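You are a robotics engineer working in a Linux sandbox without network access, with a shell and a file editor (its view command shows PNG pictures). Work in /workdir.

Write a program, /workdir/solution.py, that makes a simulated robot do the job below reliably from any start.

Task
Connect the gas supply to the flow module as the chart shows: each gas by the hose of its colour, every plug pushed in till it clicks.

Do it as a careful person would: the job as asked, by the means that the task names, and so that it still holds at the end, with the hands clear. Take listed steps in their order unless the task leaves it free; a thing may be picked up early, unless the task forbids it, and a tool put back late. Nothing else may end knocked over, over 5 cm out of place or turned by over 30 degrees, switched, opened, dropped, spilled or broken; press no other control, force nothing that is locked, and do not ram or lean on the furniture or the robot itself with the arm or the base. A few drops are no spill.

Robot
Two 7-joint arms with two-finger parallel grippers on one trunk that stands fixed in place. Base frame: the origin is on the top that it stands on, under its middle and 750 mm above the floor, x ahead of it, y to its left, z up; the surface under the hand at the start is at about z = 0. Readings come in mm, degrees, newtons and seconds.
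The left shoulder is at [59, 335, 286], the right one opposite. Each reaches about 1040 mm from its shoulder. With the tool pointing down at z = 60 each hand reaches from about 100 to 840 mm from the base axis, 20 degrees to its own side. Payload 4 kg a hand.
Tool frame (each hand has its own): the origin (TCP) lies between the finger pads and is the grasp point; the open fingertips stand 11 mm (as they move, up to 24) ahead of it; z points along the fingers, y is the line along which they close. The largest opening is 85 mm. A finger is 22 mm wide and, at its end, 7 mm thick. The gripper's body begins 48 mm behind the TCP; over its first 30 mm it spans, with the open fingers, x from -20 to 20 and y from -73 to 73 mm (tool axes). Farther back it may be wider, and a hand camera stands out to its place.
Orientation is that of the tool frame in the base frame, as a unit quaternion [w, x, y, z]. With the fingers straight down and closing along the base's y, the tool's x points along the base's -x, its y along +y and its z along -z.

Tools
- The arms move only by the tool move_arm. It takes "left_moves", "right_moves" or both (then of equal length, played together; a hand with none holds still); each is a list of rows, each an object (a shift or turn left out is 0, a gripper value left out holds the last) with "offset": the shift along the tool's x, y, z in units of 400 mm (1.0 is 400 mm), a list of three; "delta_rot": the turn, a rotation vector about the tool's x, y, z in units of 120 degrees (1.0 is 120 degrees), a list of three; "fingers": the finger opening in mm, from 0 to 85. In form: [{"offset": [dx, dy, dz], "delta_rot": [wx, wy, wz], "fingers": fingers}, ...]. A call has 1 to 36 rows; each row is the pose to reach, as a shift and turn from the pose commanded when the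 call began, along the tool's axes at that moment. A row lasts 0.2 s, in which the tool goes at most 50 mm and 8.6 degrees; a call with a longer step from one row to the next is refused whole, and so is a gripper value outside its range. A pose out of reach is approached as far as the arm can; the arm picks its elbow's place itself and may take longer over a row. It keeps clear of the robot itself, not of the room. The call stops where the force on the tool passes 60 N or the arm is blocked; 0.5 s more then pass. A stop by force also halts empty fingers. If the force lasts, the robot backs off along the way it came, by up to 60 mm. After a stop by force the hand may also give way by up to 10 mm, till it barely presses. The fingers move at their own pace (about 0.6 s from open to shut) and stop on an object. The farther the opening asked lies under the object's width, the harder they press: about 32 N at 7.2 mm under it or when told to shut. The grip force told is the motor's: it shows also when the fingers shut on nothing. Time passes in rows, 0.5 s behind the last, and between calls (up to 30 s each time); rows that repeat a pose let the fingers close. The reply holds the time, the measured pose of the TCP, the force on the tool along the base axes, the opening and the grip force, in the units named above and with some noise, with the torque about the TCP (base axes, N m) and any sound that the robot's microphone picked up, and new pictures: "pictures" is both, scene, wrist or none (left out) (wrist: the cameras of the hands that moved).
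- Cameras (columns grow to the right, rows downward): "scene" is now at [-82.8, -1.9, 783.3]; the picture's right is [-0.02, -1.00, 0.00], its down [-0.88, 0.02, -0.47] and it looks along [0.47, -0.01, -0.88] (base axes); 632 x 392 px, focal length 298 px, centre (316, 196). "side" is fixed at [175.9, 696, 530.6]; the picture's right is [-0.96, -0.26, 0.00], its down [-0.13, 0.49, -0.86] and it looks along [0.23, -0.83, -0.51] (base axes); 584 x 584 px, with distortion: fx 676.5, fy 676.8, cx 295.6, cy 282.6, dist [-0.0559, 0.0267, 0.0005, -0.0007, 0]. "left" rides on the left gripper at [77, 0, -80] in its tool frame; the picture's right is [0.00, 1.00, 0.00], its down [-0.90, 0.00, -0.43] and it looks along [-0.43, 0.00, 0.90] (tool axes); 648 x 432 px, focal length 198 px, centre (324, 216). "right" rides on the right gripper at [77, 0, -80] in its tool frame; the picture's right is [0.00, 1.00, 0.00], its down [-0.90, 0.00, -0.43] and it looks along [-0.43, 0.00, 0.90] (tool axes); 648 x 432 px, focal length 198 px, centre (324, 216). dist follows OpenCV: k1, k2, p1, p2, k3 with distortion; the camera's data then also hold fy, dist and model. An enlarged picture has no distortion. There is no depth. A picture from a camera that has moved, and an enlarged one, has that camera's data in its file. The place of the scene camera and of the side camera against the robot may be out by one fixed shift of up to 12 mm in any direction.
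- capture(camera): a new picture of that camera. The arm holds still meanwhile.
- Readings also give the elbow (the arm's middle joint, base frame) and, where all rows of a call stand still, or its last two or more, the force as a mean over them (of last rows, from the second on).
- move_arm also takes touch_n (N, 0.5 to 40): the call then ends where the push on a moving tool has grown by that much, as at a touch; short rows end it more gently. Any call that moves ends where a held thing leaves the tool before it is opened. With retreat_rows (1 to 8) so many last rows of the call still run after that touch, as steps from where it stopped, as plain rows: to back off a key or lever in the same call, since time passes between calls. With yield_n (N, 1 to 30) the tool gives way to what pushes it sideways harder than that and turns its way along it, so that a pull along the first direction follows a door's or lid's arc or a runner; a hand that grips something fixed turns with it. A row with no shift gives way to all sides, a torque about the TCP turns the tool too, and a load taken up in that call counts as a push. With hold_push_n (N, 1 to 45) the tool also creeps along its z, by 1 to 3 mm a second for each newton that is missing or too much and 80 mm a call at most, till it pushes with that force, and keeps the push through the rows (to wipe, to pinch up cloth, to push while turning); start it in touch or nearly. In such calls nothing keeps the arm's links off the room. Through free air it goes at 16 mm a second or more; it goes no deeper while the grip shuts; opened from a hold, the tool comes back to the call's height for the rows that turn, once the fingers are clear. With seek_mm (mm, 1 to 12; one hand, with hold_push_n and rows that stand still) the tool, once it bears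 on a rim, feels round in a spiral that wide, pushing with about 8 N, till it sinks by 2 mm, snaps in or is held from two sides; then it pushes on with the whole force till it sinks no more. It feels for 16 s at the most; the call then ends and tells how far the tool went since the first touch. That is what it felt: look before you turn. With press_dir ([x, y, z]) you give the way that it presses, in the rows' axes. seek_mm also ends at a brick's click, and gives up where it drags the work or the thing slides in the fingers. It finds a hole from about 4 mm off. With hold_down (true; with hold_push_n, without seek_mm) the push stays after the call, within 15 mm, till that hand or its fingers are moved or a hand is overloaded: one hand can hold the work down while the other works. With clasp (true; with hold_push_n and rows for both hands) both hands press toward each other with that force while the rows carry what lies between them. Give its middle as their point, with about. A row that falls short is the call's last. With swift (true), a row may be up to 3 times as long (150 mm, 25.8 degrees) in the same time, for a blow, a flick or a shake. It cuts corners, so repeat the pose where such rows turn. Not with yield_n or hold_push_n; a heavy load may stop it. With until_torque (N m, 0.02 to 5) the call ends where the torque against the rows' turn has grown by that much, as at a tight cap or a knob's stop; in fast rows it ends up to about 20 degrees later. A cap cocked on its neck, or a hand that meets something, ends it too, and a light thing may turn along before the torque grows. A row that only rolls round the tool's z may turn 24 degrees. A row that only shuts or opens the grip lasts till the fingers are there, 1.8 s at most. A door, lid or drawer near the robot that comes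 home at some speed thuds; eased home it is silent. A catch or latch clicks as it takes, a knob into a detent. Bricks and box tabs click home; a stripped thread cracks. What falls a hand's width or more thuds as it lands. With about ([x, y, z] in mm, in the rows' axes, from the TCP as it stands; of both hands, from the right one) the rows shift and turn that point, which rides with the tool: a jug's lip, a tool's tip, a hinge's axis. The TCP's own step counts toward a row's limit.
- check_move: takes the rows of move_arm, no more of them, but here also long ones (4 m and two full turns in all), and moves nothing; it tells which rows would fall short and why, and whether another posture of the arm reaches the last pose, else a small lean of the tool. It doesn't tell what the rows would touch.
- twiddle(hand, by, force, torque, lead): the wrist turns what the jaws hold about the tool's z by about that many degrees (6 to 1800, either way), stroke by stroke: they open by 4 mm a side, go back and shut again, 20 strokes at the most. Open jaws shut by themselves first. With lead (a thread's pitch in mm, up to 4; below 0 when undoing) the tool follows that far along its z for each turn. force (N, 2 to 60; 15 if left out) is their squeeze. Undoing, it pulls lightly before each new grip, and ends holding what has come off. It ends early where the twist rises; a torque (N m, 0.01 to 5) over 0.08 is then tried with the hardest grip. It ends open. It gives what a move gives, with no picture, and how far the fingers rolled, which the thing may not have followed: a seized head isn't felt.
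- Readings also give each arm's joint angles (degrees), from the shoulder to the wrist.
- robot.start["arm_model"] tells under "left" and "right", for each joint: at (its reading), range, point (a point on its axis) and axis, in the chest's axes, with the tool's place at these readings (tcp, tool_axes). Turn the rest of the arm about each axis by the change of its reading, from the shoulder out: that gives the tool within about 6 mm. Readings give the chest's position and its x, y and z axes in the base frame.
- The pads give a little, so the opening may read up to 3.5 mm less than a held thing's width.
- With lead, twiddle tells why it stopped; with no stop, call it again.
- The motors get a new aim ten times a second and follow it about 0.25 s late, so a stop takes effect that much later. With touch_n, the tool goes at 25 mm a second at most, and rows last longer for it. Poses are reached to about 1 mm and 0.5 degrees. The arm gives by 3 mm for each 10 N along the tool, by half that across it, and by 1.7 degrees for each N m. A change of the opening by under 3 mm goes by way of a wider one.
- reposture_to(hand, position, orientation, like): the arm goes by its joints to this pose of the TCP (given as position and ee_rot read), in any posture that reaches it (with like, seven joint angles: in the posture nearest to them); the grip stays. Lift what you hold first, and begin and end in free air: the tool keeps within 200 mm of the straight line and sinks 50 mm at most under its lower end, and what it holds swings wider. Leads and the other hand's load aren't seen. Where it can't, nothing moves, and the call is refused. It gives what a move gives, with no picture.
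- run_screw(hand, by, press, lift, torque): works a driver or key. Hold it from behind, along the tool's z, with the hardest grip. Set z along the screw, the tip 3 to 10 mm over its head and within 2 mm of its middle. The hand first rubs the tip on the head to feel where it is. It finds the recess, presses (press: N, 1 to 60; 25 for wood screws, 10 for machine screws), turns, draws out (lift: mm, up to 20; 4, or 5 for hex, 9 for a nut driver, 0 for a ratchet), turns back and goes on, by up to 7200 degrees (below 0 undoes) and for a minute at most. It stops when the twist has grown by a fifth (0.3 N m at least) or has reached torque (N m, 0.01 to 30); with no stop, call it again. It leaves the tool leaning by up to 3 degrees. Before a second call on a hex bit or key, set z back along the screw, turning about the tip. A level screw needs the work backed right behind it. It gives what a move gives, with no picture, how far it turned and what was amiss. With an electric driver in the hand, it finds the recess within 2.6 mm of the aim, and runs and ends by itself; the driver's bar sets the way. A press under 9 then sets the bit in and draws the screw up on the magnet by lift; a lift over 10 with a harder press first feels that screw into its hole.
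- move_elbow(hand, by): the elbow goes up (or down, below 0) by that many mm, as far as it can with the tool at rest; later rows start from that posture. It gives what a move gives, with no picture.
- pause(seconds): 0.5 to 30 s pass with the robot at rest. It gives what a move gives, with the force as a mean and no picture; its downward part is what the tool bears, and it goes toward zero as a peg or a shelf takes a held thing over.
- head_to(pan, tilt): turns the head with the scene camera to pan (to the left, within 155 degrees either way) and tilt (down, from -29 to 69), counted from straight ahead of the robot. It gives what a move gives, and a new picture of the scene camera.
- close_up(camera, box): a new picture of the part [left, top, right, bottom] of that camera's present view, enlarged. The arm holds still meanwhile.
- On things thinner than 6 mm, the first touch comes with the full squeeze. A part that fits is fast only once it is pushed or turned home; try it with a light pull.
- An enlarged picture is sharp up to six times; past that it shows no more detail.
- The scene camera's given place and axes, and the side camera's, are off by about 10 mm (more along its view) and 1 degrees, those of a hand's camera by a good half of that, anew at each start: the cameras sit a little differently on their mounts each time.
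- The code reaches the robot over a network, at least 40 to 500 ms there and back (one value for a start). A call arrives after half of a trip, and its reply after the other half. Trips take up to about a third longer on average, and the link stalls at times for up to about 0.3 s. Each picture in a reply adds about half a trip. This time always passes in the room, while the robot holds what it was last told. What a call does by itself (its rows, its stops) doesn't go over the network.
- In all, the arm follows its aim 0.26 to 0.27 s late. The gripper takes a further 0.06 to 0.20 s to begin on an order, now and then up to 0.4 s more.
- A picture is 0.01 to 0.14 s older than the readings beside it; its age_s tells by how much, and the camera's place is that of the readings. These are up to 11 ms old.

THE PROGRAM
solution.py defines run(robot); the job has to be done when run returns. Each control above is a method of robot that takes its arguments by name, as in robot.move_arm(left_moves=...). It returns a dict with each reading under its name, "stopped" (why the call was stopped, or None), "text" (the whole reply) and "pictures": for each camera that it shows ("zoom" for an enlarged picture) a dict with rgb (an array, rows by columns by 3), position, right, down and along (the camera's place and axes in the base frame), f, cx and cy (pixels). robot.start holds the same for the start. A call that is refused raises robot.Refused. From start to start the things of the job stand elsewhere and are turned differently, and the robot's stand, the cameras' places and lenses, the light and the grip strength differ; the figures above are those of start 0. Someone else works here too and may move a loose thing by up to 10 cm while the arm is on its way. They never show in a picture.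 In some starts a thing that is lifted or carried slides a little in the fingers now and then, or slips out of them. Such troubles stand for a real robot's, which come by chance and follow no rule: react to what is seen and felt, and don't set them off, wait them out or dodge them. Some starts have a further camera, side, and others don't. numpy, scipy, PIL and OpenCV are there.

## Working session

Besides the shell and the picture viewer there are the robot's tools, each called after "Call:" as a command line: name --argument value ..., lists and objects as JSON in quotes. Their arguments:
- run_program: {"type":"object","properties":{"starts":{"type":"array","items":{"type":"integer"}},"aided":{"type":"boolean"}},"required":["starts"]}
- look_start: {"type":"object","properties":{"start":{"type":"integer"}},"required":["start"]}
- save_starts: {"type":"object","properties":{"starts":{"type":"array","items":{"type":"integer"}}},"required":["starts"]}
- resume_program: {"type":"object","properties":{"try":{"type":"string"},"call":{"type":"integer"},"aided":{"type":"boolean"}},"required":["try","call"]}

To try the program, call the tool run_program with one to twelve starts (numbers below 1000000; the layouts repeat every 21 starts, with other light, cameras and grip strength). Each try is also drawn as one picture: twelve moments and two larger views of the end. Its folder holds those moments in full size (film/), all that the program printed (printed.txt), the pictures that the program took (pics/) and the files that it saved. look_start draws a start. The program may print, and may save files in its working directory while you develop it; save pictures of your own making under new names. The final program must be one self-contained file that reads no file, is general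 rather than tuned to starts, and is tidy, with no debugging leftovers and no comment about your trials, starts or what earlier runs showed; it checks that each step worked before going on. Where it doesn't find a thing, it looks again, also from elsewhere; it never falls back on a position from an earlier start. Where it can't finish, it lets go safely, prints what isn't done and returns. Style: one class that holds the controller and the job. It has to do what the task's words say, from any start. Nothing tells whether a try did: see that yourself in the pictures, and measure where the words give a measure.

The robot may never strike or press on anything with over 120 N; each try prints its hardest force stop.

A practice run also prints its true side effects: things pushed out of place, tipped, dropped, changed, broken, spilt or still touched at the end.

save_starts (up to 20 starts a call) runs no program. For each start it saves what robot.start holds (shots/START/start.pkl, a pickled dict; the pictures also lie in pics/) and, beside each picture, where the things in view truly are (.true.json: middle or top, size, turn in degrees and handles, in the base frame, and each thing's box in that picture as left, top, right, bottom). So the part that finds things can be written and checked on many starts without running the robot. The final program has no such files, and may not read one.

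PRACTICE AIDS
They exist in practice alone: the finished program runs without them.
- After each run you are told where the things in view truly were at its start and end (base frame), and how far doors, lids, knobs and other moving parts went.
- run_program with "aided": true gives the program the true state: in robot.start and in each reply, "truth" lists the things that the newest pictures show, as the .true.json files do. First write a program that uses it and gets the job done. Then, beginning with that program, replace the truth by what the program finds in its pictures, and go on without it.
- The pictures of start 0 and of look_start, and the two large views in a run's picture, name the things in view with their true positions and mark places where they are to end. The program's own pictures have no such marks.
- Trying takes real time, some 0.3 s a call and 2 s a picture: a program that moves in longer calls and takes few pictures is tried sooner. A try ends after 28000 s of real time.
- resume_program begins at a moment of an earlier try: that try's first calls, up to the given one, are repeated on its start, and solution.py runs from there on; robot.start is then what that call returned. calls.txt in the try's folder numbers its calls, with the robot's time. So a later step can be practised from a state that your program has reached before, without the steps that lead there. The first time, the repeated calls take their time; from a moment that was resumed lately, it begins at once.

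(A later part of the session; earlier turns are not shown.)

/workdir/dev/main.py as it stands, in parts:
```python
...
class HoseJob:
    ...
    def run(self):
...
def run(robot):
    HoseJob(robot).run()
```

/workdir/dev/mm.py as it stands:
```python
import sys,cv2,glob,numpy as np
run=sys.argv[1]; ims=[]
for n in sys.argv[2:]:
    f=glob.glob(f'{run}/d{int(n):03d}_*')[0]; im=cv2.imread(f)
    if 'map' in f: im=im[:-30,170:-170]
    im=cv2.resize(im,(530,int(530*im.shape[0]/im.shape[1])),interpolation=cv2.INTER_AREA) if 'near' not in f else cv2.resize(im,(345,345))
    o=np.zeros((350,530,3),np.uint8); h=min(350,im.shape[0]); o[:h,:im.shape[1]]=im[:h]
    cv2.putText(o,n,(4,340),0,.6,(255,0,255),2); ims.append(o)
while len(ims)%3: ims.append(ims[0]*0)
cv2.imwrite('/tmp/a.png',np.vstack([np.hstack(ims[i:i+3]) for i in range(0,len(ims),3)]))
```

Call:
run_program --starts '[0,1,2,4,7,19]'

```text
start 0: the program ran to its end; ended at 824 s after 492 calls; force stops 0; side effects: none; picture: runs/010_start0/film.png
truly, at the start (base frame, mm): brown hose middle [336.0, -364.0, 4.0]; brown hose plug middle [327.0, -201.0, 7.0], turned -58.0 degrees; brown hose plug middle [369.0, -202.0, 7.0], turned -30.0 degrees; red hose middle [368.0, 268.0, 3.0]; red hose plug middle [338.0, 107.0, 7.0], turned -3.0 degrees; red hose plug middle [378.0, 105.0, 7.0], turned -3.0 degrees; blue hose middle [336.0, -249.0, 3.0]; blue hose plug middle [275.0, -98.0, 7.0], turned 11.0 degrees; blue hose plug middle [314.0, -85.0, 7.0], turned 16.0 degrees; green hose middle [327.0, 100.0, 4.0]; green hose plug middle [373.0, -22.0, 7.0], turned -19.0 degrees; green hose plug middle [409.0, -35.0, 7.0], turned 160.0 degrees; yellow hose middle [221.0, 111.0, 3.0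]; yellow hose plug middle [152.0, -38.0, 7.0], turned 162.0 degrees; yellow hose plug middle [190.0, -50.0, 7.0], turned 162.0 degrees
truly, at the end (base frame, mm): brown hose middle [287.0, 51.0, 20.0]; brown hose plug middle [413.0, 247.0, 40.0], turned -81.0 degrees; brown hose plug middle [413.0, -128.0, 40.0], turned -95.0 degrees; red hose middle [301.0, -3.0, 21.0]; red hose plug middle [413.0, -221.0, 40.0], turned -26.0 degrees; red hose plug middle [413.0, 201.0, 40.0], turned 90.0 degrees; blue hose middle [277.0, 25.0, 19.0]; blue hose plug middle [413.0, -83.0, 40.0], turned -80.0 degrees; blue hose plug middle [413.0, 155.0, 40.0], turned 93.0 degrees; green hose middle [301.0, 48.0, 19.0]; green hose plug middle [413.0, 109.0, 40.0], turned -91.0 degrees; green hose plug middle [418.0, 143.0, 20.0], turned 97.0 degrees; yellow hose middle [-2.0, -369.0, 3.0]; yellow hose plug middle [-94.0, -105.0, 7.0], turned 39.0 degrees; yellow hose plug middle [-19.0, -652.0, 7.0], turned 178.0 degrees; red banded collection tube middle [358.0, -565.0, 48.0], turned -90.0 degrees
Not done: not connected: green to inlet 5, yellow to the supply, yellow to inlet 3.

start 1: the program ran to its end; ended at 943 s after 540 calls; force stops 1, the hardest at 60 N; side effects: none; picture: runs/010_start1/film.png
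truly, at the start (base frame, mm): brown hose middle [296.0, -279.0, 3.0]; brown hose plug middle [253.0, -121.0, 7.0], turned 8.0 degrees; brown hose plug middle [293.0, -115.0, 7.0], turned -174.0 degrees; red hose middle [386.0, 195.0, 3.0]; red hose plug middle [410.0, 36.0, 7.0], turned 11.0 degrees; red hose plug middle [451.0, 42.0, 7.0], turned 15.0 degrees; blue hose middle [443.0, -318.0, 3.0]; blue hose plug middle [385.0, -179.0, 7.0], turned 38.0 degrees; blue hose plug middle [417.0, -154.0, 7.0], turned -143.0 degrees; green hose middle [351.0, 251.0, 5.0]; green hose plug middle [305.0, 90.0, 7.0], turned -15.0 degrees; green hose plug middle [342.0, 94.0, 7.0], turned -13.0 degrees; yellow hose middle [122.0, 92.0, 3.0]; yellow hose plug middle [112.0, -71.0, 7.0], turned -176.0 degrees; yellow hose plug middle [152.0, -68.0, 7.0], turned -176.0 degrees; green banded collection tube middle [446.0, -565.0, 48.0], turned -90.0 degrees
truly, at the end (base frame, mm): brown hose middle [335.0, 60.0, 19.0]; brown hose plug middle [463.0, 247.0, 40.0], turned -63.0 degrees; brown hose plug middle [463.0, -129.0, 40.0], turned 83.0 degrees; red hose middle [372.0, 9.0, 22.0]; red hose plug middle [463.0, 201.0, 40.0], turned 91.0 degrees; red hose plug middle [463.0, -221.0, 40.0], turned -92.0 degrees; blue hose middle [359.0, 1.0, 20.0]; blue hose plug middle [462.0, 155.0, 40.0], turned -88.0 degrees; blue hose plug middle [463.0, -83.0, 40.0], turned 89.0 degrees; green hose middle [268.0, 138.0, 11.0]; green hose plug middle [463.0, 109.0, 40.0], turned -87.0 degrees; green hose plug middle [365.0, 118.0, 8.0], turned -72.0 degrees; yellow hose middle [211.0, 113.0, 13.0]; yellow hose plug middle [-50.0, 59.0, 7.0], turned 92.0 degrees; yellow hose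 plug middle [463.0, 63.0, 40.0], turned -111.0 degrees; purple banded collection tube middle [370.0, -565.0, 48.0], turned -90.0 degrees
Not done: not connected: green to inlet 5, yellow to inlet 3.

start 2: the program ran to its end; ended at 565 s after 342 calls; force stops 0; side effects: none; picture: runs/010_start2/film.png
truly, at the start (base frame, mm): brown hose middle [354.0, -318.0, 4.0]; brown hose plug middle [267.0, -178.0, 7.0], turned 19.0 degrees; brown hose plug middle [306.0, -163.0, 7.0], turned 21.0 degrees; red hose middle [404.0, 148.0, 3.0]; red hose plug middle [376.0, -9.0, 7.0], turned 168.0 degrees; red hose plug middle [417.0, -18.0, 7.0], turned -12.0 degrees; blue hose middle [331.0, -328.0, 4.0]; blue hose plug middle [358.0, -168.0, 7.0], turned -24.0 degrees; blue hose plug middle [398.0, -179.0, 7.0], turned -8.0 degrees; green hose middle [321.0, 144.0, 4.0]; green hose plug middle [301.0, -19.0, 7.0], turned -4.0 degrees; green hose plug middle [341.0, -18.0, 7.0], turned 2.0 degrees; yellow hose middle [245.0, 71.0, 3.0]; yellow hose plug middle [156.0, -67.0, 7.0], turned 153.0 degrees; yellow hose plug middle [192.0, -83.0, 7.0], turned 154.0 degrees
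truly, at the end (base frame, mm): brown hose middle [333.0, 14.0, 18.0]; brown hose plug middle [462.0, 197.0, 40.0], turned -93.0 degrees; brown hose plug middle [463.0, -178.0, 40.0], turned -93.0 degrees; red hose middle [350.0, -61.0, 20.0]; red hose plug middle [463.0, -271.0, 40.0], turned -29.0 degrees; red hose plug middle [463.0, 151.0, 40.0], turned -96.0 degrees; blue hose middle [333.0, -29.0, 16.0]; blue hose plug middle [463.0, -133.0, 40.0], turned -90.0 degrees; blue hose plug middle [463.0, 105.0, 40.0], turned -92.0 degrees; green hose middle [372.0, -118.0, 23.0]; green hose plug middle [463.0, 59.0, 40.0], turned 88.0 degrees; green hose plug middle [463.0, -317.0, 40.0], turned -91.0 degrees; yellow hose middle [331.0, -98.0, 25.0]; yellow hose plug middle [463.0, -225.0, 41.0], turned 82.0 degrees; yellow hose plug middle [463.0, 13.0, 40.0], turned 90.0 degrees; purple banded collection tube middle [370.0, -615.0, 48.0], turned -90.0 degrees
All five hoses are connected.

start 4: the program ran to its end; ended at 689 s after 470 calls; force stops 0; side effects: none; picture: runs/010_start4/film.png
truly, at the start (base frame, mm): brown hose middle [233.0, -236.0, 5.0]; brown hose plug middle [170.0, -86.0, 7.0], turned -168.0 degrees; brown hose plug middle [209.0, -73.0, 7.0], turned -165.0 degrees; red hose middle [364.0, 171.0, 3.0]; red hose plug middle [348.0, 14.0, 7.0], turned 170.0 degrees; red hose plug middle [388.0, 7.0, 7.0], turned -10.0 degrees; blue hose middle [244.0, -237.0, 13.0]; blue hose plug middle [297.0, -85.0, 7.0], turned -20.0 degrees; blue hose plug middle [335.0, -101.0, 7.0], turned -33.0 degrees; green hose middle [277.0, 204.0, 7.0]; green hose plug middle [267.0, 42.0, 7.0], turned -7.0 degrees; green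 hose plug middle [311.0, 46.0, 7.0], turned -169.0 degrees; yellow hose middle [204.0, 180.0, 6.0]; yellow hose plug middle [110.0, 41.0, 7.0], turned 148.0 degrees; yellow hose plug middle [151.0, 35.0, 7.0], turned 168.0 degrees
truly, at the end (base frame, mm): brown hose middle [313.0, 15.0, 14.0]; brown hose plug middle [413.0, 247.0, 40.0], turned -90.0 degrees; brown hose plug middle [413.0, -129.0, 40.0], turned -76.0 degrees; red hose middle [335.0, -3.0, 36.0]; red hose plug middle [412.0, 201.0, 40.0], turned -78.0 degrees; red hose plug middle [413.0, -221.0, 40.0], turned -89.0 degrees; blue hose middle [305.0, -1.0, 26.0]; blue hose plug middle [413.0, -83.0, 40.0], turned -90.0 degrees; blue hose plug middle [413.0, 155.0, 40.0], turned -92.0 degrees; green hose middle [319.0, -39.0, 32.0]; green hose plug middle [413.0, 109.0, 40.0], turned -81.0 degrees; green hose plug middle [413.0, -267.0, 40.0], turned 88.0 degrees; yellow hose middle [321.0, -21.0, 23.0]; yellow hose plug middle [413.0, -175.0, 40.0], turned 61.0 degrees; yellow hose plug middle [413.0, 63.0, 40.0], turned -87.0 degrees; red banded collection tube middle [358.0, -565.0, 48.0], turned -90.0 degrees
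All five hoses are connected.

start 7: the program ran to its end; ended at 823 s after 480 calls; force stops 0; side effects: none; picture: runs/010_start7/film.png
truly, at the start (base frame, mm): brown hose middle [188.0, -350.0, 4.0]; brown hose plug middle [238.0, -198.0, 7.0], turned -29.0 degrees; brown hose plug middle [273.0, -207.0, 7.0], turned -31.0 degrees; red hose middle [333.0, 178.0, 3.0]; red hose plug middle [333.0, 14.0, 7.0], turned -173.0 degrees; red hose plug middle [373.0, 19.0, 7.0], turned 7.0 degrees; blue hose middle [249.0, -274.0, 3.0]; blue hose plug middle [316.0, -123.0, 7.0], turned -31.0 degrees; blue hose plug middle [356.0, -150.0, 7.0], turned 152.0 degrees; green hose middle [147.0, 56.0, 3.0]; green hose plug middle [167.0, -107.0, 7.0], turned 14.0 degrees; green hose plug middle [205.0, -97.0, 7.0], turned -167.0 degrees; yellow hose middle [52.0, 128.0, 3.0]; yellow hose plug middle [118.0, -22.0, 7.0], turned -149.0 degrees; yellow hose plug middle [153.0, -1.0, 7.0], turned -149.0 degrees
truly, at the end (base frame, mm): brown hose middle [327.0, -23.0, 27.0]; brown hose plug middle [413.0, -179.0, 40.0], turned -117.0 degrees; brown hose plug middle [413.0, 197.0, 40.0], turned -91.0 degrees; red hose middle [300.0, -61.0, 20.0]; red hose plug middle [413.0, -271.0, 40.0], turned 124.0 degrees; red hose plug middle [413.0, 151.0, 40.0], turned 91.0 degrees; blue hose middle [310.0, -59.0, 18.0]; blue hose plug middle [413.0, -133.0, 40.0], turned -87.0 degrees; blue hose plug middle [413.0, 105.0, 40.0], turned -96.0 degrees; green hose middle [300.0, -121.0, 16.0]; green hose plug middle [413.0, -317.0, 40.0], turned 99.0 degrees; green hose plug middle [413.0, 59.0, 40.0], turned -148.0 degrees; yellow hose middle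 [280.0, -108.0, 22.0]; yellow hose plug middle [413.0, -225.0, 40.0], turned 84.0 degrees; yellow hose plug middle [413.0, 13.0, 40.0], turned 90.0 degrees; red banded collection tube middle [358.0, -615.0, 48.0], turned -90.0 degrees
All five hoses are connected.

start 19: the program ran to its end; ended at 652 s after 412 calls; force stops 0; side effects: none; picture: runs/010_start19/film.png
truly, at the start (base frame, mm): brown hose middle [224.0, -302.0, 3.0]; brown hose plug middle [207.0, -139.0, 7.0], turned -1.0 degrees; brown hose plug middle [247.0, -139.0, 7.0], turned 177.0 degrees; red hose middle [428.0, 151.0, 4.0]; red hose plug middle [424.0, 2.0, 7.0], turned 163.0 degrees; red hose plug middle [463.0, -10.0, 7.0], turned -14.0 degrees; blue hose middle [321.0, -287.0, 3.0]; blue hose plug middle [332.0, -123.0, 7.0], turned -11.0 degrees; blue hose plug middle [371.0, -131.0, 7.0], turned 169.0 degrees; green hose middle [367.0, 120.0, 3.0]; green hose plug middle [289.0, -25.0, 7.0], turned -21.0 degrees; green hose plug middle [326.0, -39.0, 7.0], turned 157.0 degrees; yellow hose middle [48.0, 80.0, 3.0]; yellow hose plug middle [118.0, -68.0, 7.0], turned -148.0 degrees; yellow hose plug middle [152.0, -47.0, 7.0], turned -148.0 degrees
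truly, at the end (base frame, mm): brown hose middle [337.0, 58.0, 21.0]; brown hose plug middle [463.0, 247.0, 40.0], turned -93.0 degrees; brown hose plug middle [463.0, -129.0, 40.0], turned -125.0 degrees; red hose middle [376.0, 112.0, 11.0]; red hose plug middle [463.0, 201.0, 41.0], turned -75.0 degrees; red hose plug middle [473.0, -25.0, 7.0], turned -6.0 degrees; blue hose middle [344.0, 31.0, 24.0]; blue hose plug middle [462.0, -82.0, 40.0], turned -105.0 degrees; blue hose plug middle [463.0, 155.0, 41.0], turned -96.0 degrees; green hose middle [358.0, -63.0, 22.0]; green hose plug middle [463.0, 109.0, 40.0], turned 97.0 degrees; green hose plug middle [463.0, -266.0, 40.0], turned 90.0 degrees; yellow hose middle [313.0, -52.0, 18.0]; yellow hose plug middle [463.0, -175.0, 40.0], turned -69.0 degrees; yellow hose plug middle [463.0, 63.0, 40.0], turned 85.0 degrees; purple banded collection tube middle [370.0, -565.0, 48.0], turned -90.0 degrees
Not done: not connected: red to inlet 4.
```

```bash
cd /workdir/dev; for s in 0 1 19; do echo; echo == $s; python lg.py ../runs/010_start$s; done
```

```text
== 0

60 s0l10 brown(369,-208,83)>11 L r-0 y53 c3.9 d001 | ref 3.48 | touch 3.8 | h[3.3 1. 23.9 21.5] | h[3.6 0.8 23.6 21.1] | STOP  it sank and bears again, or is held from two sides; the commanded pose is now th  {left: ([22.9, -2.4, 5.5, -0.8, -8.2, 0.9])} {left: [-0.3 | push F['[22.3, -1.9, 5.3]'] | STOP  the held thing left the tool; the commanded pose is now the measured one  {left: ([0.2, 0. , 0.1, -0.3, -0.6, 0.5])} {left: [-0.1, 0.3, 0.0 | push F['[0.1, 0.2, 0.1]'] | hNone w0.0 | INS False | 
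113 s0l10 brown(414,-138,0)>11 L r0 y0 c1.1 d003 | ref 1.40 | hNone w17.3 | LAID 339,-58,148,1 | 
150 s0l10 red(378,114,-92)>01 R r0 y-42 c4.6 d005 | ref 4.38 | touch -2.3 | h[-3.2 -0.4 20. 21.7] | h[-2.6 -0.3 19.4 21.9] | push T | INS True | 
193 s1l9 green(393,-53,-113)>03 R r114 y-46 c6.2 d007 | touch 4.1 | take False 13.8 | 
214 s1l9 green(374,-93,-113)>03 R r94 y-39 c5.6 d008 | touch 4.4 | take False 21.1 | 
235 s1l8 green(380,-113,-111)>03 R r114 y-48 c6.0 d009 | LAID 232,63,151,-49 | 
273 s1l7 green(416,-44,-103)>03 R r104 y-31 c5.7 d010 | LAID 268,19,151,-24 | 
306 s1l7 blue(278,-104,98)>10 L r0 y98 c0.5 d011 | ref 0.33 | h[0.9 1.1 19.3 11.3] | h[1.1 0.9 19. 11.1] | push T | INS True | 
354 s2l6 green(324,-8,-86)>03 R r0 y-66 c1.8 d013 | ref 1.24 | h[-3.4 -0.3 19.8 12.8] | h[-2.8 -0.4 19. 13.8] | push T | INS True | 
397 s3l4 brown(316,-158,16)>11 L r0 y16 c1.8 d015 | ref 1.40 | touch 3.5 | h[5. 1. 20.9 12.9] | h[5.5 1. 20.2 13.3] | STOP  it sank and bears again, or is held from two sides; the commanded pose is now th  {left: ([18. , -1.7, 2.2, -0.5, -9.5, 1.])} {left: [-1.9, | push F['[11.0, -0.5, 1.7]'] | push F['[0.0, -0.3, 0.0]'] | hNone w13.6 | INS False | touch 13.4 | LAID 320,-31,148,0 | 
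468 s3l4 brown(380,1,66)>11 L r-0 y36 c1.8 d017 | ref 1.93 | take False 37.8 | 
498 s3l4 brown(386,3,45)>11 R r-0 y15 c2.2 d019 | ref 1.47 | take False 33.6 | 
528 s3l4 brown(389,2,47)>11 R r-0 y17 c3.6 d021 | ref 3.42 | take False 33.3 | 
556 s3l4 brown(396,4,52)>11 L r-0 y22 c3.7 d023 | ref 3.31 | h[-2.8 1.1 19.9 12.2] | h[-2.8 1.1 19.9 11.8] | push T | INS True | 
597 s4l3 brown(341,0,49)>00 R r0 y49 c0.4 d025 | ref 0.17 | h[0.3 -0.3 17. 19.3] | h[2.2 -0.4 14.9 20.5] | push T | INS True | 
637 s5l2 blue(389,-45,34)>02 R r64 y25 c5.7 d027 | touch 4.2 | take False 14.2 | 
657 s5l2 blue(390,-43,33)>02 L r64 y28 c5.9 d028 | touch 4.0 | take False 14.3 | 
681 s5l2 blue(389,-41,35)>02 L r64 y26 c7.2 d029 | LAID 261,-40,150,-1 | 
713 s5l2 blue(350,-54,15)>02 L r0 y15 c0.7 d030 | ref 0.96 | h[-3.6 1. 19.7 10.8] | h[-4.1 1. 20.4 10.8] | push T | INS True | 
749 s6l1 red(336,116,-79)>13 L r0 y-59 c2.2 d032 | ref 3.83 | h[4.8 0.9 16.6 16.6] | h[4.7 1. 17.1 12.6] | push T | INS True | 
789 NEXT seated 7 loose 0 None d034_map.jpg | INSPECT 0 True [0.2, 0.0, 0.0, 0.2, None] d035_insp.jpg | INSPECT 1 True [-0.2, 0.0, None, -0.2, None] d036_insp.jpg | 
807 NEXT seated 7 loose 0 None d037_map.jpg | 
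811 NEXT seated 7 loose 0 None d038_map.jpg | 
818 NEXT seated 7 loose 0 None d039_map.jpg

== 1

61 s0l10 red(410,44,-76)>01 R r0 y-66 c0.9 d001 | ref 0.86 | h[-1.9 0.7 19.4 12.1] | h[-1.1 0.7 18.5 12.3] | push T | INS True | 
100 s1l9 blue(423,-158,129)>10 R r34 y-26 c5.7 d003 | LAID 370,-265,150,-84 | 
136 s1l9 red(459,50,-69)>13 R r54 y-24 c6.7 d004 | LAID 348,118,151,10 | 
171 s1l9 red(419,83,-31)>13 R r0 y-31 c0.1 d005 | ref 0.11 | h[0.2 0.7 19. 11.9] | h[0.3 0.8 18.8 11.5] | push T | INS True | 
209 s2l8 brown(296,-120,98)>11 L r0 y98 c0.5 d007 | ref 0.32 | h[0.1 1.6 19.6 12.5] | h[0.6 1.6 19. 12.3] | push T | INS True | 
255 s3l7 brown(255,-110,87)>00 L r0 y87 c0.3 d009 | ref 0.29 | h[0.7 1.7 18.8 12.4] | h[0.6 1.6 19. 12.] | push T | INS True | 
297 s4l6 green(307,63,-110)>03 R r0 y-70 c3.3 d011 | ref 3.10 | touch -2.9 | take False 51.6 | 
336 s4l5 green(310,61,-95)>03 L r0 y-65 c3.4 d013 | ref 2.74 | take False 38.6 | 
370 s4l6 blue(357,-231,148)>10 R r-0 y-222 c1.5 d015 | ref 1.13 | h[-3. 0.8 20.1 10.8] | h[-2.6 0.8 19.7 10.8] | push T | INS True | 
423 s5l5 blue(340,-109,96)>02 L r0 y96 c0.5 d017 | ref 0.32 | h[1. 1.7 19.4 11.] | h[1. 1.5 19.5 10.8] | push T | INS True | 
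467 s6l4 yellow(153,-59,-89)>04 L r0 y-79 c0.4 d019 | ref 0.27 | h[-2.8 1.6 20.6 10.8] | h[-2.9 1.6 20.8 10.6] | push T | INS True | 
504 s7l3 green(311,62,-89)>03 L r0 y-59 c6.4 d021 | ref 5.65 | touch 4.7 | STOP None  {left: ([7. , 2.6, 7.8, 0.1, 0.3, 1.1])} {left: [-0.3, -0.3, 0.5]} | STOP None  {left: ([-5. , -1.9, -6. , -0.4, -0.5, -1.3])} {left: [0.0, 1.4, 0.6]} | take False 38.1 | 
530 s7l3 green(313,52,-83)>03 R r0 y-53 c5.5 d023 | ref 4.37 | touch 5.9 | take False 41.6 | 
565 s7l3 green(314,48,-78)>03 L r0 y-48 c5.7 d025 | ref 5.61 | touch 4.2 | STOP None  {left: ([6.4, 2.5, 6.3, 0.4, 0.4, 1.1])} {left: [0.5, 0.3, 0.1]} | take False 38.5 | 
596 s7l3 green(308,48,-83)>03 L r0 y-63 c6.4 d027 | ref 6.08 | touch 4.3 | STOP None  {left: ([0.9, 1.9, 6.5, -0.1, 0.3, -0.2])} {left: [-0.7, -0.4, 0.1]} | hNone w15.0 | LAID 234,28,149,-45 | 
634 s7l2 green(322,38,-63)>03 L r0 y-53 c2.2 d029 | ref 2.45 | touch 13.8 | take False 24.4 | 
656 s7l2 green(323,37,-68)>03 R r0 y-68 c3.2 d031 | ref 6.68 | take False 51.6 | 
696 s7l3 green(309,28,-94)>03 R r0 y-64 c5.3 d033 | ref 4.48 | touch 5.8 | take False 38.5 | 
726 s7l2 green(328,22,-66)>03 R r0 y-36 c2.6 d035 | ref 8.19 | take False 46.1 | 
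756 s7l2 green(331,22,-81)>03 L r0 y-41 c3.5 d037 | ref 4.57 | hNone w14.2 | LAID 348,61,149,-45 | 
799 s7l2 green(370,46,-36)>03 R r-0 y-56 c1.8 d039 | ref 3.23 | touch 3.4 | STOP None  {right: ([-0.7, 3.6, 7.6, 0.2, 0.1, 0.5])} {right: [0.4, -0.3, 0.4]} | STOP None  {right: ([1.2, -3.2, -8.2, -0.1, -0.2, -0.4])} {right: [-0.3, 0.5, 0.4]} | take False 33.9 | 
830 s7l2 green(372,44,-39)>03 L r-0 y-59 c3.9 d041 | ref 4.97 | touch 2.6 | STOP None  {left: ([1.7, -0.6, 6.1, 0. , 0.5, 0.1])} {left: [-0.3, -0.3, 0.6]} | STOP None  {left: ([-0.5, -0.1, -6. , 0.1, -0.6, -0.5])} {left: [0.2, -0.3, -0.1]} | take False 41.2 | 
862 s7l2 green(355,19,-75)>03 R r0 y-65 c1.5 d043 | ref 1.03 | h[-2.8 0.7 21.7 12.4] | h[-3.1 0.8 22. 12.] | push T | INS True | 
906 s8l1 green(433,96,-12)>14 R r184 y-62 c7.8 d045 | touch 4.3 | LAID 190,189,149,-21

== 19

56 s0l10 red(425,8,-104)>01 R r124 y-24 c6.7 d001 | LAID 320,152,150,-24 | 
89 s0l9 green(286,-40,-116)>03 R r0 y-116 c0.7 d002 | ref 0.64 | h[6.2 -1. 19. 12.1] | h[6. -0.9 19.4 11.7] | push T | INS True | 
130 s1l8 blue(329,-130,76)>10 L r0 y76 c0.5 d004 | ref 0.26 | h[-2.2 -1.1 20.2 10.8] | h[-1.6 -1.2 19.7 10.6] | push T | INS True | 
171 s2l7 green(321,-47,-115)>14 R r0 y-115 c0.6 d006 | ref 0.39 | h[2. -1.1 19.4 12.2] | h[2.1 -0.9 19.2 11.6] | push T | INS True | 
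216 s3l6 red(396,16,-98)>01 R r0 y-88 c0.4 d008 | ref 0.44 | h[0.5 -1. 18.9 11.3] | h[0.8 -1. 18.7 11.1] | push T | INS True | 
254 s4l5 brown(245,-147,89)>11 L r0 y89 c0.5 d010 | ref 0.29 | h[-1.9 -1.1 20.6 12.4] | h[-1.5 -1.2 20.1 11.8] | push T | INS True | 
295 s5l4 brown(194,-20,100)>00 L r0 y100 c0.3 d012 | ref 0.34 | h[-2. -1.2 21.7 12.2] | h[-1.8 -1.1 21.6 12.2] | push T | INS True | 
335 s6l3 yellow(149,-42,-55)>04 L r-0 y-65 c0.3 d014 | ref 0.35 | h[2. -1.2 18.4 10.4] | h[2.1 -1. 18.5 9.8] | push T | INS True | 
369 s7l2 yellow(115,-70,-98)>12 R r-0 y-108 c1.4 d016 | ref 1.77 | h[-0.5 -1. 20.1 10.6] | h[0.2 -1.1 19.3 11.] | push T | INS True | 
416 s8l1 blue(380,-112,103)>02 L r0 y113 c4.4 d018 | ref 4.17 | touch 14.9 | take False 24.2 | 
445 s8l1 blue(383,-110,107)>02 L r0 y117 c4.7 d020 | ref 8.95 | touch 14.3 | take False 23.9 | 
471 s8l1 blue(419,-53,80)>02 L r164 y44 c7.2 d022 | LAID 158,-158,149,22 | 
509 s8l1 blue(349,-104,29)>02 L r-0 y19 c2.1 d023 | ref 1.61 | touch 7.4 | take False 32.3 | 
528 s8l1 blue(387,-80,27)>02 L r-0 y17 c1.0 d025 | ref 1.15 | hNone w14.1 | LAID 368,-46,151,33 | 
562 s8l1 blue(413,24,45)>02 L r0 y45 c0.2 d027 | ref 0.82 | h[-1.8 -1.1 20.3 10.7] | h[-2.4 -1.2 20.9 9.7] | push T | INS True | 
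596 NEXT seated 9 loose 0 None d029_map.jpg | INSPECT 0 True [0.0, -0.2, -0.2, 0.6, 0.2] d030_insp.jpg | INSPECT 1 True [0.4, 0.4, 0.2, None, 0.6] d031_insp.jpg | 
613 NEXT seated 9 loose 0 None d032_map.jpg | 
618 NEXT seated 9 loose 0 None d033_map.jpg | 
624 NEXT seated 9 loose 0 None d034_map.jpg | 
630 NEXT seated 9 loose 0 None d035_map.jpg | INSPECT 0 True [0.2, -0.2, 0.0, 0.4, 0.0] d036_insp.jpg | INSPECT 1 True [0.4, 0.4, 0.2, None, 0.4] d037_insp.jpg | 
646 NEXT seated 9 loose 0 None d038_map.jpg
```

```bash
cd /workdir/dev; for s in 2 4 7; do echo; echo == $s; python lg.py ../runs/010_start$s | sed -e 's/ | h\[[^]]*\] | push T | INS True/ OK/' | cut -c1-330; done;  python mm.py ../runs/010_start0 1 3 5 7 8 9 10 11 13 15 17 34
```

```text
== 2

57 s0l10 red(416,-10,-100)>01 R r0 y-60 c3.8 d001 | ref 3.77 | h[-5.2 1.1 20.7 22.6] OK | 
95 s1l9 green(300,-15,-97)>03 R r0 y-97 c0.3 d003 | ref 0.31 | h[-1.4 1.3 21.2 11.3] OK | 
133 s2l8 brown(307,-169,111)>11 L r0 y111 c0.6 d005 | ref 0.37 | h[2.4 0.1 19.8 13.] OK | 
176 s3l7 blue(363,-161,89)>10 L r0 y89 c0.3 d007 | ref 0.32 | h[0.6 0.1 20.5 11.] OK | 
214 s4l6 blue(358,-63,83)>02 L r0 y83 c0.3 d009 | ref 0.27 | h[0.4 0.1 20.5 11.7] OK | 
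250 s5l5 brown(236,-128,99)>00 L r0 y99 c0.3 d011 | ref 0.34 | h[0.7 0.1 20. 11.1] OK | 
289 s6l4 yellow(171,-59,-133)>04 R r0 y-133 c0.6 d013 | ref 0.45 | h[-1. 1.3 20.6 10.9] OK | 
334 s7l2 green(341,-12,-85)>14 R r-0 y-115 c2.6 d015 | ref 4.18 | touch 6.1 | STOP None  {right: ([2.4, 1.2, 6. , -0.1, -0.8, 0.])} {right: [0.3, -0.4, 0.1]} | take False 41.5 | 
364 s7l2 green(322,-24,-83)>14 R r0 y-83 c1.5 d017 | ref 1.16 | touch 2.9 | h[-10.9 1.3 24.6 12.2] OK | 
403 NEXT seated 8 loose 0 None d019_map.jpg | INSPECT 0 True [0.8, 0.6, 0.2, 0.4, 0.2] d020_insp.jpg | INSPECT 1 True [0.2, 0.4, None, None, 0.0] d021_insp.jpg | 
418 s8l1 red(344,-14,-68)>13 R r44 y-63 c4.3 d022 | STOP None  {right: ([6.1, -1.2, -2.2, -0.8, 0.1, 0.3])} {right: [12.5, 3.8, -7.7]} | LAID 268,84,148,-52 | 
452 s8l1 red(288,48,-56)>13 R r0 y-56 c0.2 d023 | ref 0.18 | h[-1.1 1.3 21.2 10.6] OK | 
488 NEXT seated 9 loose 0 None d025_map.jpg | INSPECT 0 True [1.6, 0.8, 0.4, 0.6, 0.4] d026_insp.jpg | INSPECT 1 True [-0.2, 0.4, None, -0.4, 0.0] d027_insp.jpg | 
504 s9l1 yellow(-11,-144,-148)>12 L r-0 y182 c2.4 d028 | ref 1.69 | h[0.9 0.2 19.7 10.6] OK | INSPECT 0 True [1.2, 0.2, 0.0, 0.0, 0.0] d030_insp.jpg | INSPECT 1 True [0.4, 1.0, 0.2, 0.4, 0.4] d031_insp.jpg

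== 4

54 s0l10 red(388,12,-101)>01 R r164 y-29 c9.8 d001 | LAID 195,200,148,-1 | 
88 s0l10 green(260,29,-56)>03 R r0 y-56 c0.2 d002 | ref 0.17 | h[2.3 -1.6 20.2 12.] OK | 
122 s1l9 red(354,110,-62)>01 R r0 y-32 c2.6 d004 | ref 2.65 | hNone w14.0 | LAID 342,175,151,-40 | 
154 s1l9 red(387,112,-43)>01 R r124 y-30 c6.2 d006 | LAID 190,172,152,-16 | 
184 s1l9 blue(293,-93,72)>10 L r0 y72 c0.4 d007 | ref 0.23 | h[-3.7 -1.7 20.9 9.9] OK | 
223 s2l8 blue(399,-89,53)>02 L r54 y40 c4.5 d009 | touch 3.3 | take False 14.0 | 
241 s2l8 blue(401,-88,47)>02 L r84 y29 c6.0 d010 | touch 4.3 | LAID 299,-246,151,58 | 
272 s2l8 blue(405,-145,57)>02 L r-0 y27 c3.3 d011 | ref 2.92 | h[-7.5 -1.5 24.7 22.] | hNone w13.2 | INS False | touch 4.0 | LAID 313,100,146,0 | 
309 s2l8 blue(381,51,23)>02 L r0 y33 c0.7 d013 | ref 0.64 | h[0.8 -1.7 19.6 11.6] OK | 
340 s3l7 green(294,-6,0)>14 L r0 y-0 c0.0 d015 | ref 0.00 | h[-0.1 -1.8 19.9 11.1] OK | 
371 s4l6 red(332,6,-36)>01 L r0 y-36 c0.1 d017 | ref 0.12 | h[2.8 -1.7 18.8 11.9] OK | 
403 s5l5 red(391,220,34)>13 L r44 y24 c5.6 d019 | LAID 350,184,151,25 | 
425 s5l5 brown(291,-36,90)>11 L r0 y90 c0.3 d020 | ref 0.29 | h[-2.7 -1.7 20.7 14.4] OK | 
461 s6l4 yellow(204,-69,-86)>04 R r-0 y-106 c1.8 d022 | ref 2.08 | h[2.4 -1.3 15.8 17.6] OK | 
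502 s7l2 brown(369,76,142)>00 R r124 y21 c6.2 d024 | LAID 202,-61,150,39 | 
533 s7l3 red(391,226,8)>13 R r54 y6 c5.4 d025 | LAID 259,260,152,-30 | 
564 s7l3 red(308,232,-26)>13 R r0 y-26 c0.4 d026 | ref 0.37 | h[0.1 -1.6 19. 11.] OK | 
597 s8l1 yellow(128,-34,-163)>12 R r0 y-163 c0.5 d028 | ref 0.55 | h[4.7 -1.8 17.9 11.3] OK | 
640 s9l1 brown(266,22,121)>00 L r0 y121 c1.9 d030 | ref 1.78 | h[-2. -1.6 20. 12.2] OK | INSPECT 0 True [0.4, 0.6, 0.2, 0.6, 0.0] d032_insp.jpg | INSPECT 1 True [0.2, 0.6, 0.0, 0.2, 0.2] d033_insp.jpg

== 7

60 s0l10 red(370,24,-83)>01 R r0 y-53 c2.5 d001 | ref 2.09 | h[-0.6 -1.6 21.1 20.1] OK | 
96 s1l9 green(203,-92,-75)>03 R r0 y-75 c0.2 d003 | ref 0.24 | h[1.3 -1.4 20.3 12.7] OK | 
134 s2l8 blue(310,-130,55)>10 L r0 y55 c0.4 d005 | ref 0.18 | h[-0.2 0.3 19.9 11.3] OK | 
176 s3l7 blue(362,-137,77)>02 L r-0 y57 c2.5 d007 | ref None | 
190 s3l7 blue(362,-137,78)>02 R r-0 y48 c4.2 d009 | ref 6.56 | h[-8.8 -1.1 22.8 21.2] | STOP  the arm was blocked; the commanded pose is now the measured one  {right: ([15.4, -74.8, -0. , -2.2, 3. , -11.3])} {right: [-0.3, -14.3, -3. | INS False | STOP None  {right: ([-0.5, 9.8, 3.9, 0.8, 0. , 1.1])} {right: [-1.0, -0.2, -0.6]} 
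234 s3l7 blue(377,-43,6)>02 R r0 y6 c0.0 d011 | ref 0.02 | h[1.7 -1.5 19.1 5.4] OK | 
268 s4l6 brown(379,127,108)>11 R r124 y40 c9.3 d013 | touch 5.3 | LAID 196,-63,147,3 | 
304 s4l6 brown(208,25,60)>11 R r0 y60 c0.2 d014 | ref 0.19 | h[-3.1 -1.7 21.9 11.1] OK | INSPECT 1 True [1.4, 0.2, None, None, None] d016_insp.jpg | 
345 s5l5 yellow(160,10,-50)>04 R r-0 y-60 c1.3 d017 | ref 1.41 | h[0.2 -1.6 17.8 15.] OK | push F['[1.8, 0.0, -0.1]'] | PRESS (1, 0) 1.8000000000000043 | INSPECT 1 False [1.8, 0.4, None, None, None] d019_insp.jpg | 
414 s6l4 green(235,-132,-91)>14 R r0 y-91 c2.5 d020 | ref 2.09 | h[0.9 -2.7 19.4 13.8] OK | INSPECT 1 True [-0.2, 0.0, None, None, 0.0] d022_insp.jpg | 
462 s7l3 red(339,50,-67)>13 R r34 y-71 c4.3 d023 | touch 13.5 | take False 13.4 | INSPECT 1 True [0.2, 0.2, None, None, 0.2] d024_insp.jpg | 
490 s7l3 brown(352,-172,86)>00 L r84 y68 c5.5 d025 | touch 4.6 | take False 14.1 | INSPECT 1 True [0.6, 1.2, None, None, 0.4] d026_insp.jpg | 
521 s7l3 red(341,52,-71)>13 L r54 y114 c5.7 d027 | touch 4.2 | LAID 240,120,150,146 | INSPECT 1 True [0.2, 1.0, None, None, 0.6] d028_insp.jpg | 
565 s7l3 red(283,88,-35)>13 R r0 y-35 c1.0 d029 | ref 0.82 | h[0.7 -1.7 20.3 11.7] OK | INSPECT 1 True [0.0, 0.8, None, 0.0, 0.2] d031_insp.jpg | 
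613 s8l2 yellow(5,-134,-171)>12 L r-0 y179 c1.7 d032 | ref 1.39 | h[-0.8 0.3 19.7 10.4] OK | 
661 s9l1 brown(355,-168,84)>00 L r-0 y34 c6.8 d034 | ref 10.62 | touch 2.3 | hNone w12.9 | touch 5.9 | LAID 330,-166,149,33 | 
693 s9l1 brown(350,-151,42)>00 L r0 y52 c1.2 d036 | ref 1.53 | touch 9.1 | take False 29.2 | 
714 s9l1 brown(352,-152,46)>00 R r0 y56 c2.7 d038 | ref 4.37 | touch 7.4 | take False 28.6 | push F['[0.8, 0.2, -0.1]'] | PRESS (1, 1) 2.0000000000000044 | INSPECT 1 False [0.0, 2.0, 0.0, 0.2, 0.2] d040_insp.jpg | 
775 s9l1 brown(352,-154,48)>00 L r0 y48 c3.7 d041 | ref 5.11 | h[2.7 0.3 19. 12.6] OK | INSPECT 0 True [0.8, 0.6, 1.0, 0.6, 0.4] d043_insp.jpg | INSPECT 1 True [0.0, 0.4, 0.2, 0.6, 0.2] d044_insp.jpg
```

View /tmp/a.png

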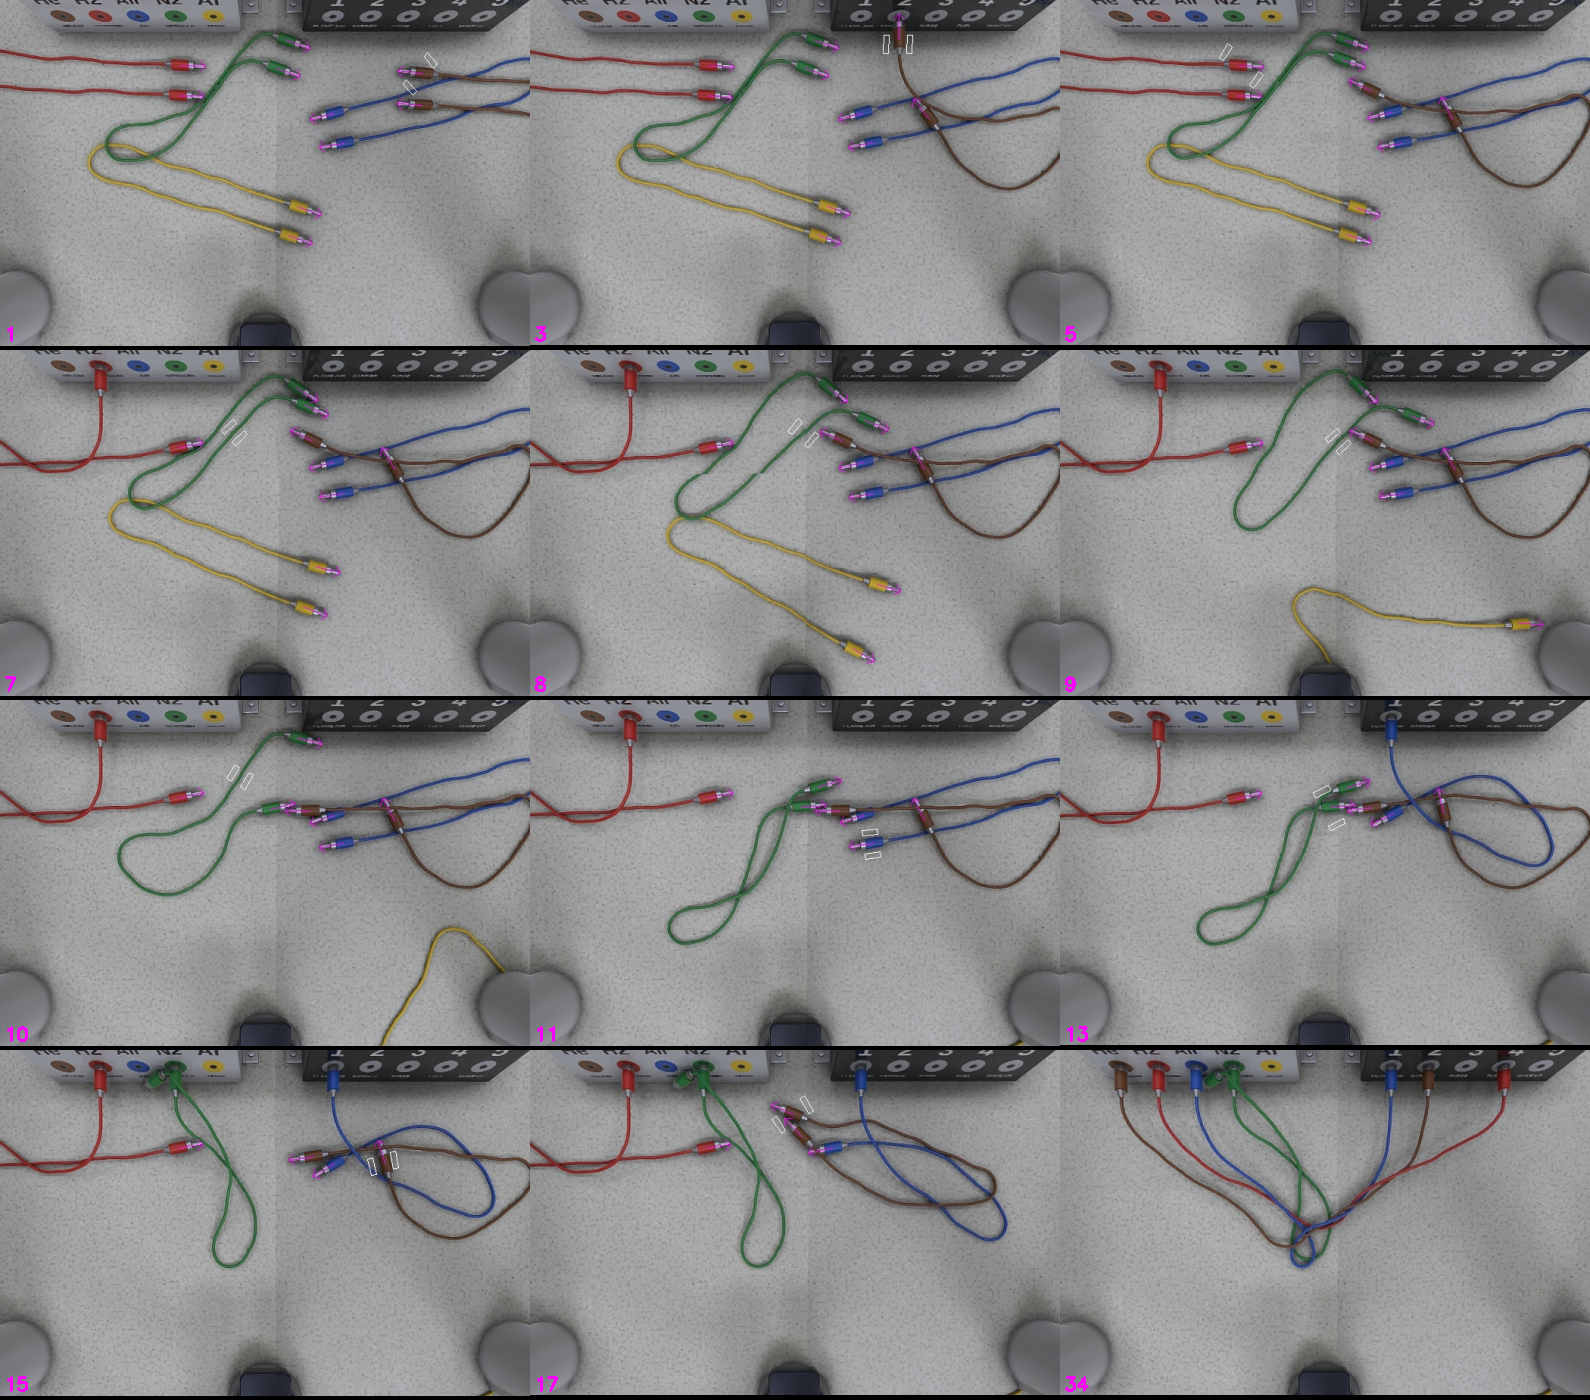

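```bash
cd /workdir/runs/010_start0; awk '$0 ~ /./' calls.txt | head -3 | cut -c1-200; grep -n "" calls.txt | sed -n 118,165p | cut -c1-150; ls film
```

```text
1 3.8 s move_arm
2 5.2 s head_to
3 5.5 s close_up
118:118 207.8 s move_arm
119:119 209.5 s move_arm
120:120 212.9 s reposture_to
121:121 214.4 s move_arm
122:122 214.7 s close_up
123:123 215.2 s close_up
124:124 215.5 s close_up
125:125 215.9 s close_up
126:126 220.7 s reposture_to
127:127 222.3 s move_arm
128:128 222.5 s check_move
129:129 223.7 s move_arm
130:130 224.8 s move_arm
131:131 227.1 s move_arm
132:132 228.7 s move_arm
133:133 230.6 s move_arm
134:134 233.6 s reposture_to
135:135 235.1 s move_arm
136:136 235.4 s close_up
137:137 235.7 s close_up
138:138 236.0 s close_up
139:139 236.4 s close_up
140:140 241.6 s reposture_to
141:141 243.2 s move_arm
142:142 243.4 s check_move
143:143 244.6 s move_arm
144:144 245.7 s move_arm
145:145 248.5 s move_arm
146:146 249.5 s move_arm
147:147 250.6 s move_arm
148:148 251.8 s move_arm
149:149 258.4 s move_arm
150:150 259.6 s move_arm
151:151 262.2 s move_arm
152:152 263.1 s move_arm
153:153 265.1 s move_arm
154:154 267.0 s move_arm
155:155 271.4 s reposture_to
156:156 272.9 s move_arm
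157:157 273.2 s close_up
158:158 273.5 s close_up
159:159 273.9 s close_up
160:160 274.2 s close_up
161:161 278.2 s reposture_to
162:162 279.7 s move_arm
163:163 279.9 s check_move
164:164 281.2 s move_arm
165:165 282.4 s move_arm
00_0s.png
01_39s.png
02_67s.png
03_105s.png
04_150s.png
05_192s.png
06_273s.png
07_338s.png
08_475s.png
09_663s.png
10_740s.png
11_824s.png
```

View /workdir/runs/010_start0/film.png

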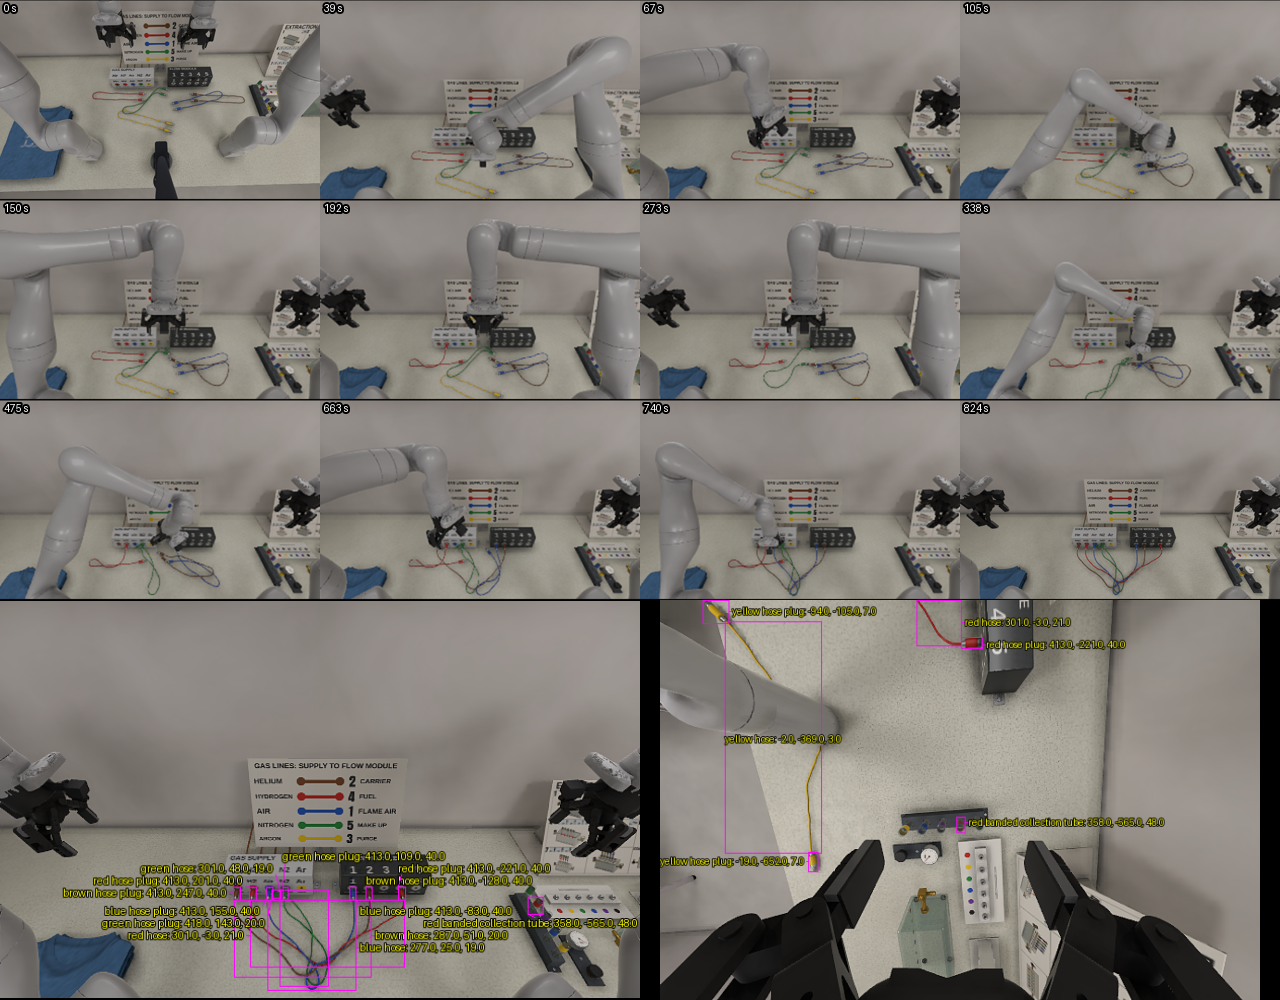

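```bash
cd /workdir/dev; cat > mm.py <<'EOF'
import sys,cv2,glob,numpy as np
ims=[]; W=int(sys.argv[1][2:]) if sys.argv[1].startswith('-w') else 400; H=W*350//530; cols=1600//W
for n in sys.argv[1+sys.argv[1].startswith('-w'):]:
    if not n.isdigit(): run=n if '/' in n else '../runs/'+n; continue
    f=glob.glob(f'{run}/d{int(n):03d}_*')[0]; im=cv2.imread(f)
    if 'map' in f: im=im[:,150:-150]
    k=min(W/im.shape[1],H/im.shape[0]); im=cv2.resize(im,None,fx=k,fy=k,interpolation=cv2.INTER_AREA)[:H,:W]
    o=np.zeros((H,W,3),np.uint8); o[:im.shape[0],:im.shape[1]]=im
    cv2.putText(o,run.split('start')[-1]+':'+n,(4,H-8),0,.5,(255,0,255),2); ims.append(o)
while len(ims)%cols: ims.append(ims[0]*0)
cv2.imwrite('/tmp/a.png',np.vstack([np.hstack(ims[i:i+cols]) for i in range(0,len(ims),cols)]))
EOF
python mm.py 010_start2 13 15 17 19 22 25 28 010_start1 1 19 21 23 25 27 29 45 010_start7 17 20 23 25 27
```

```text
(no output)
```

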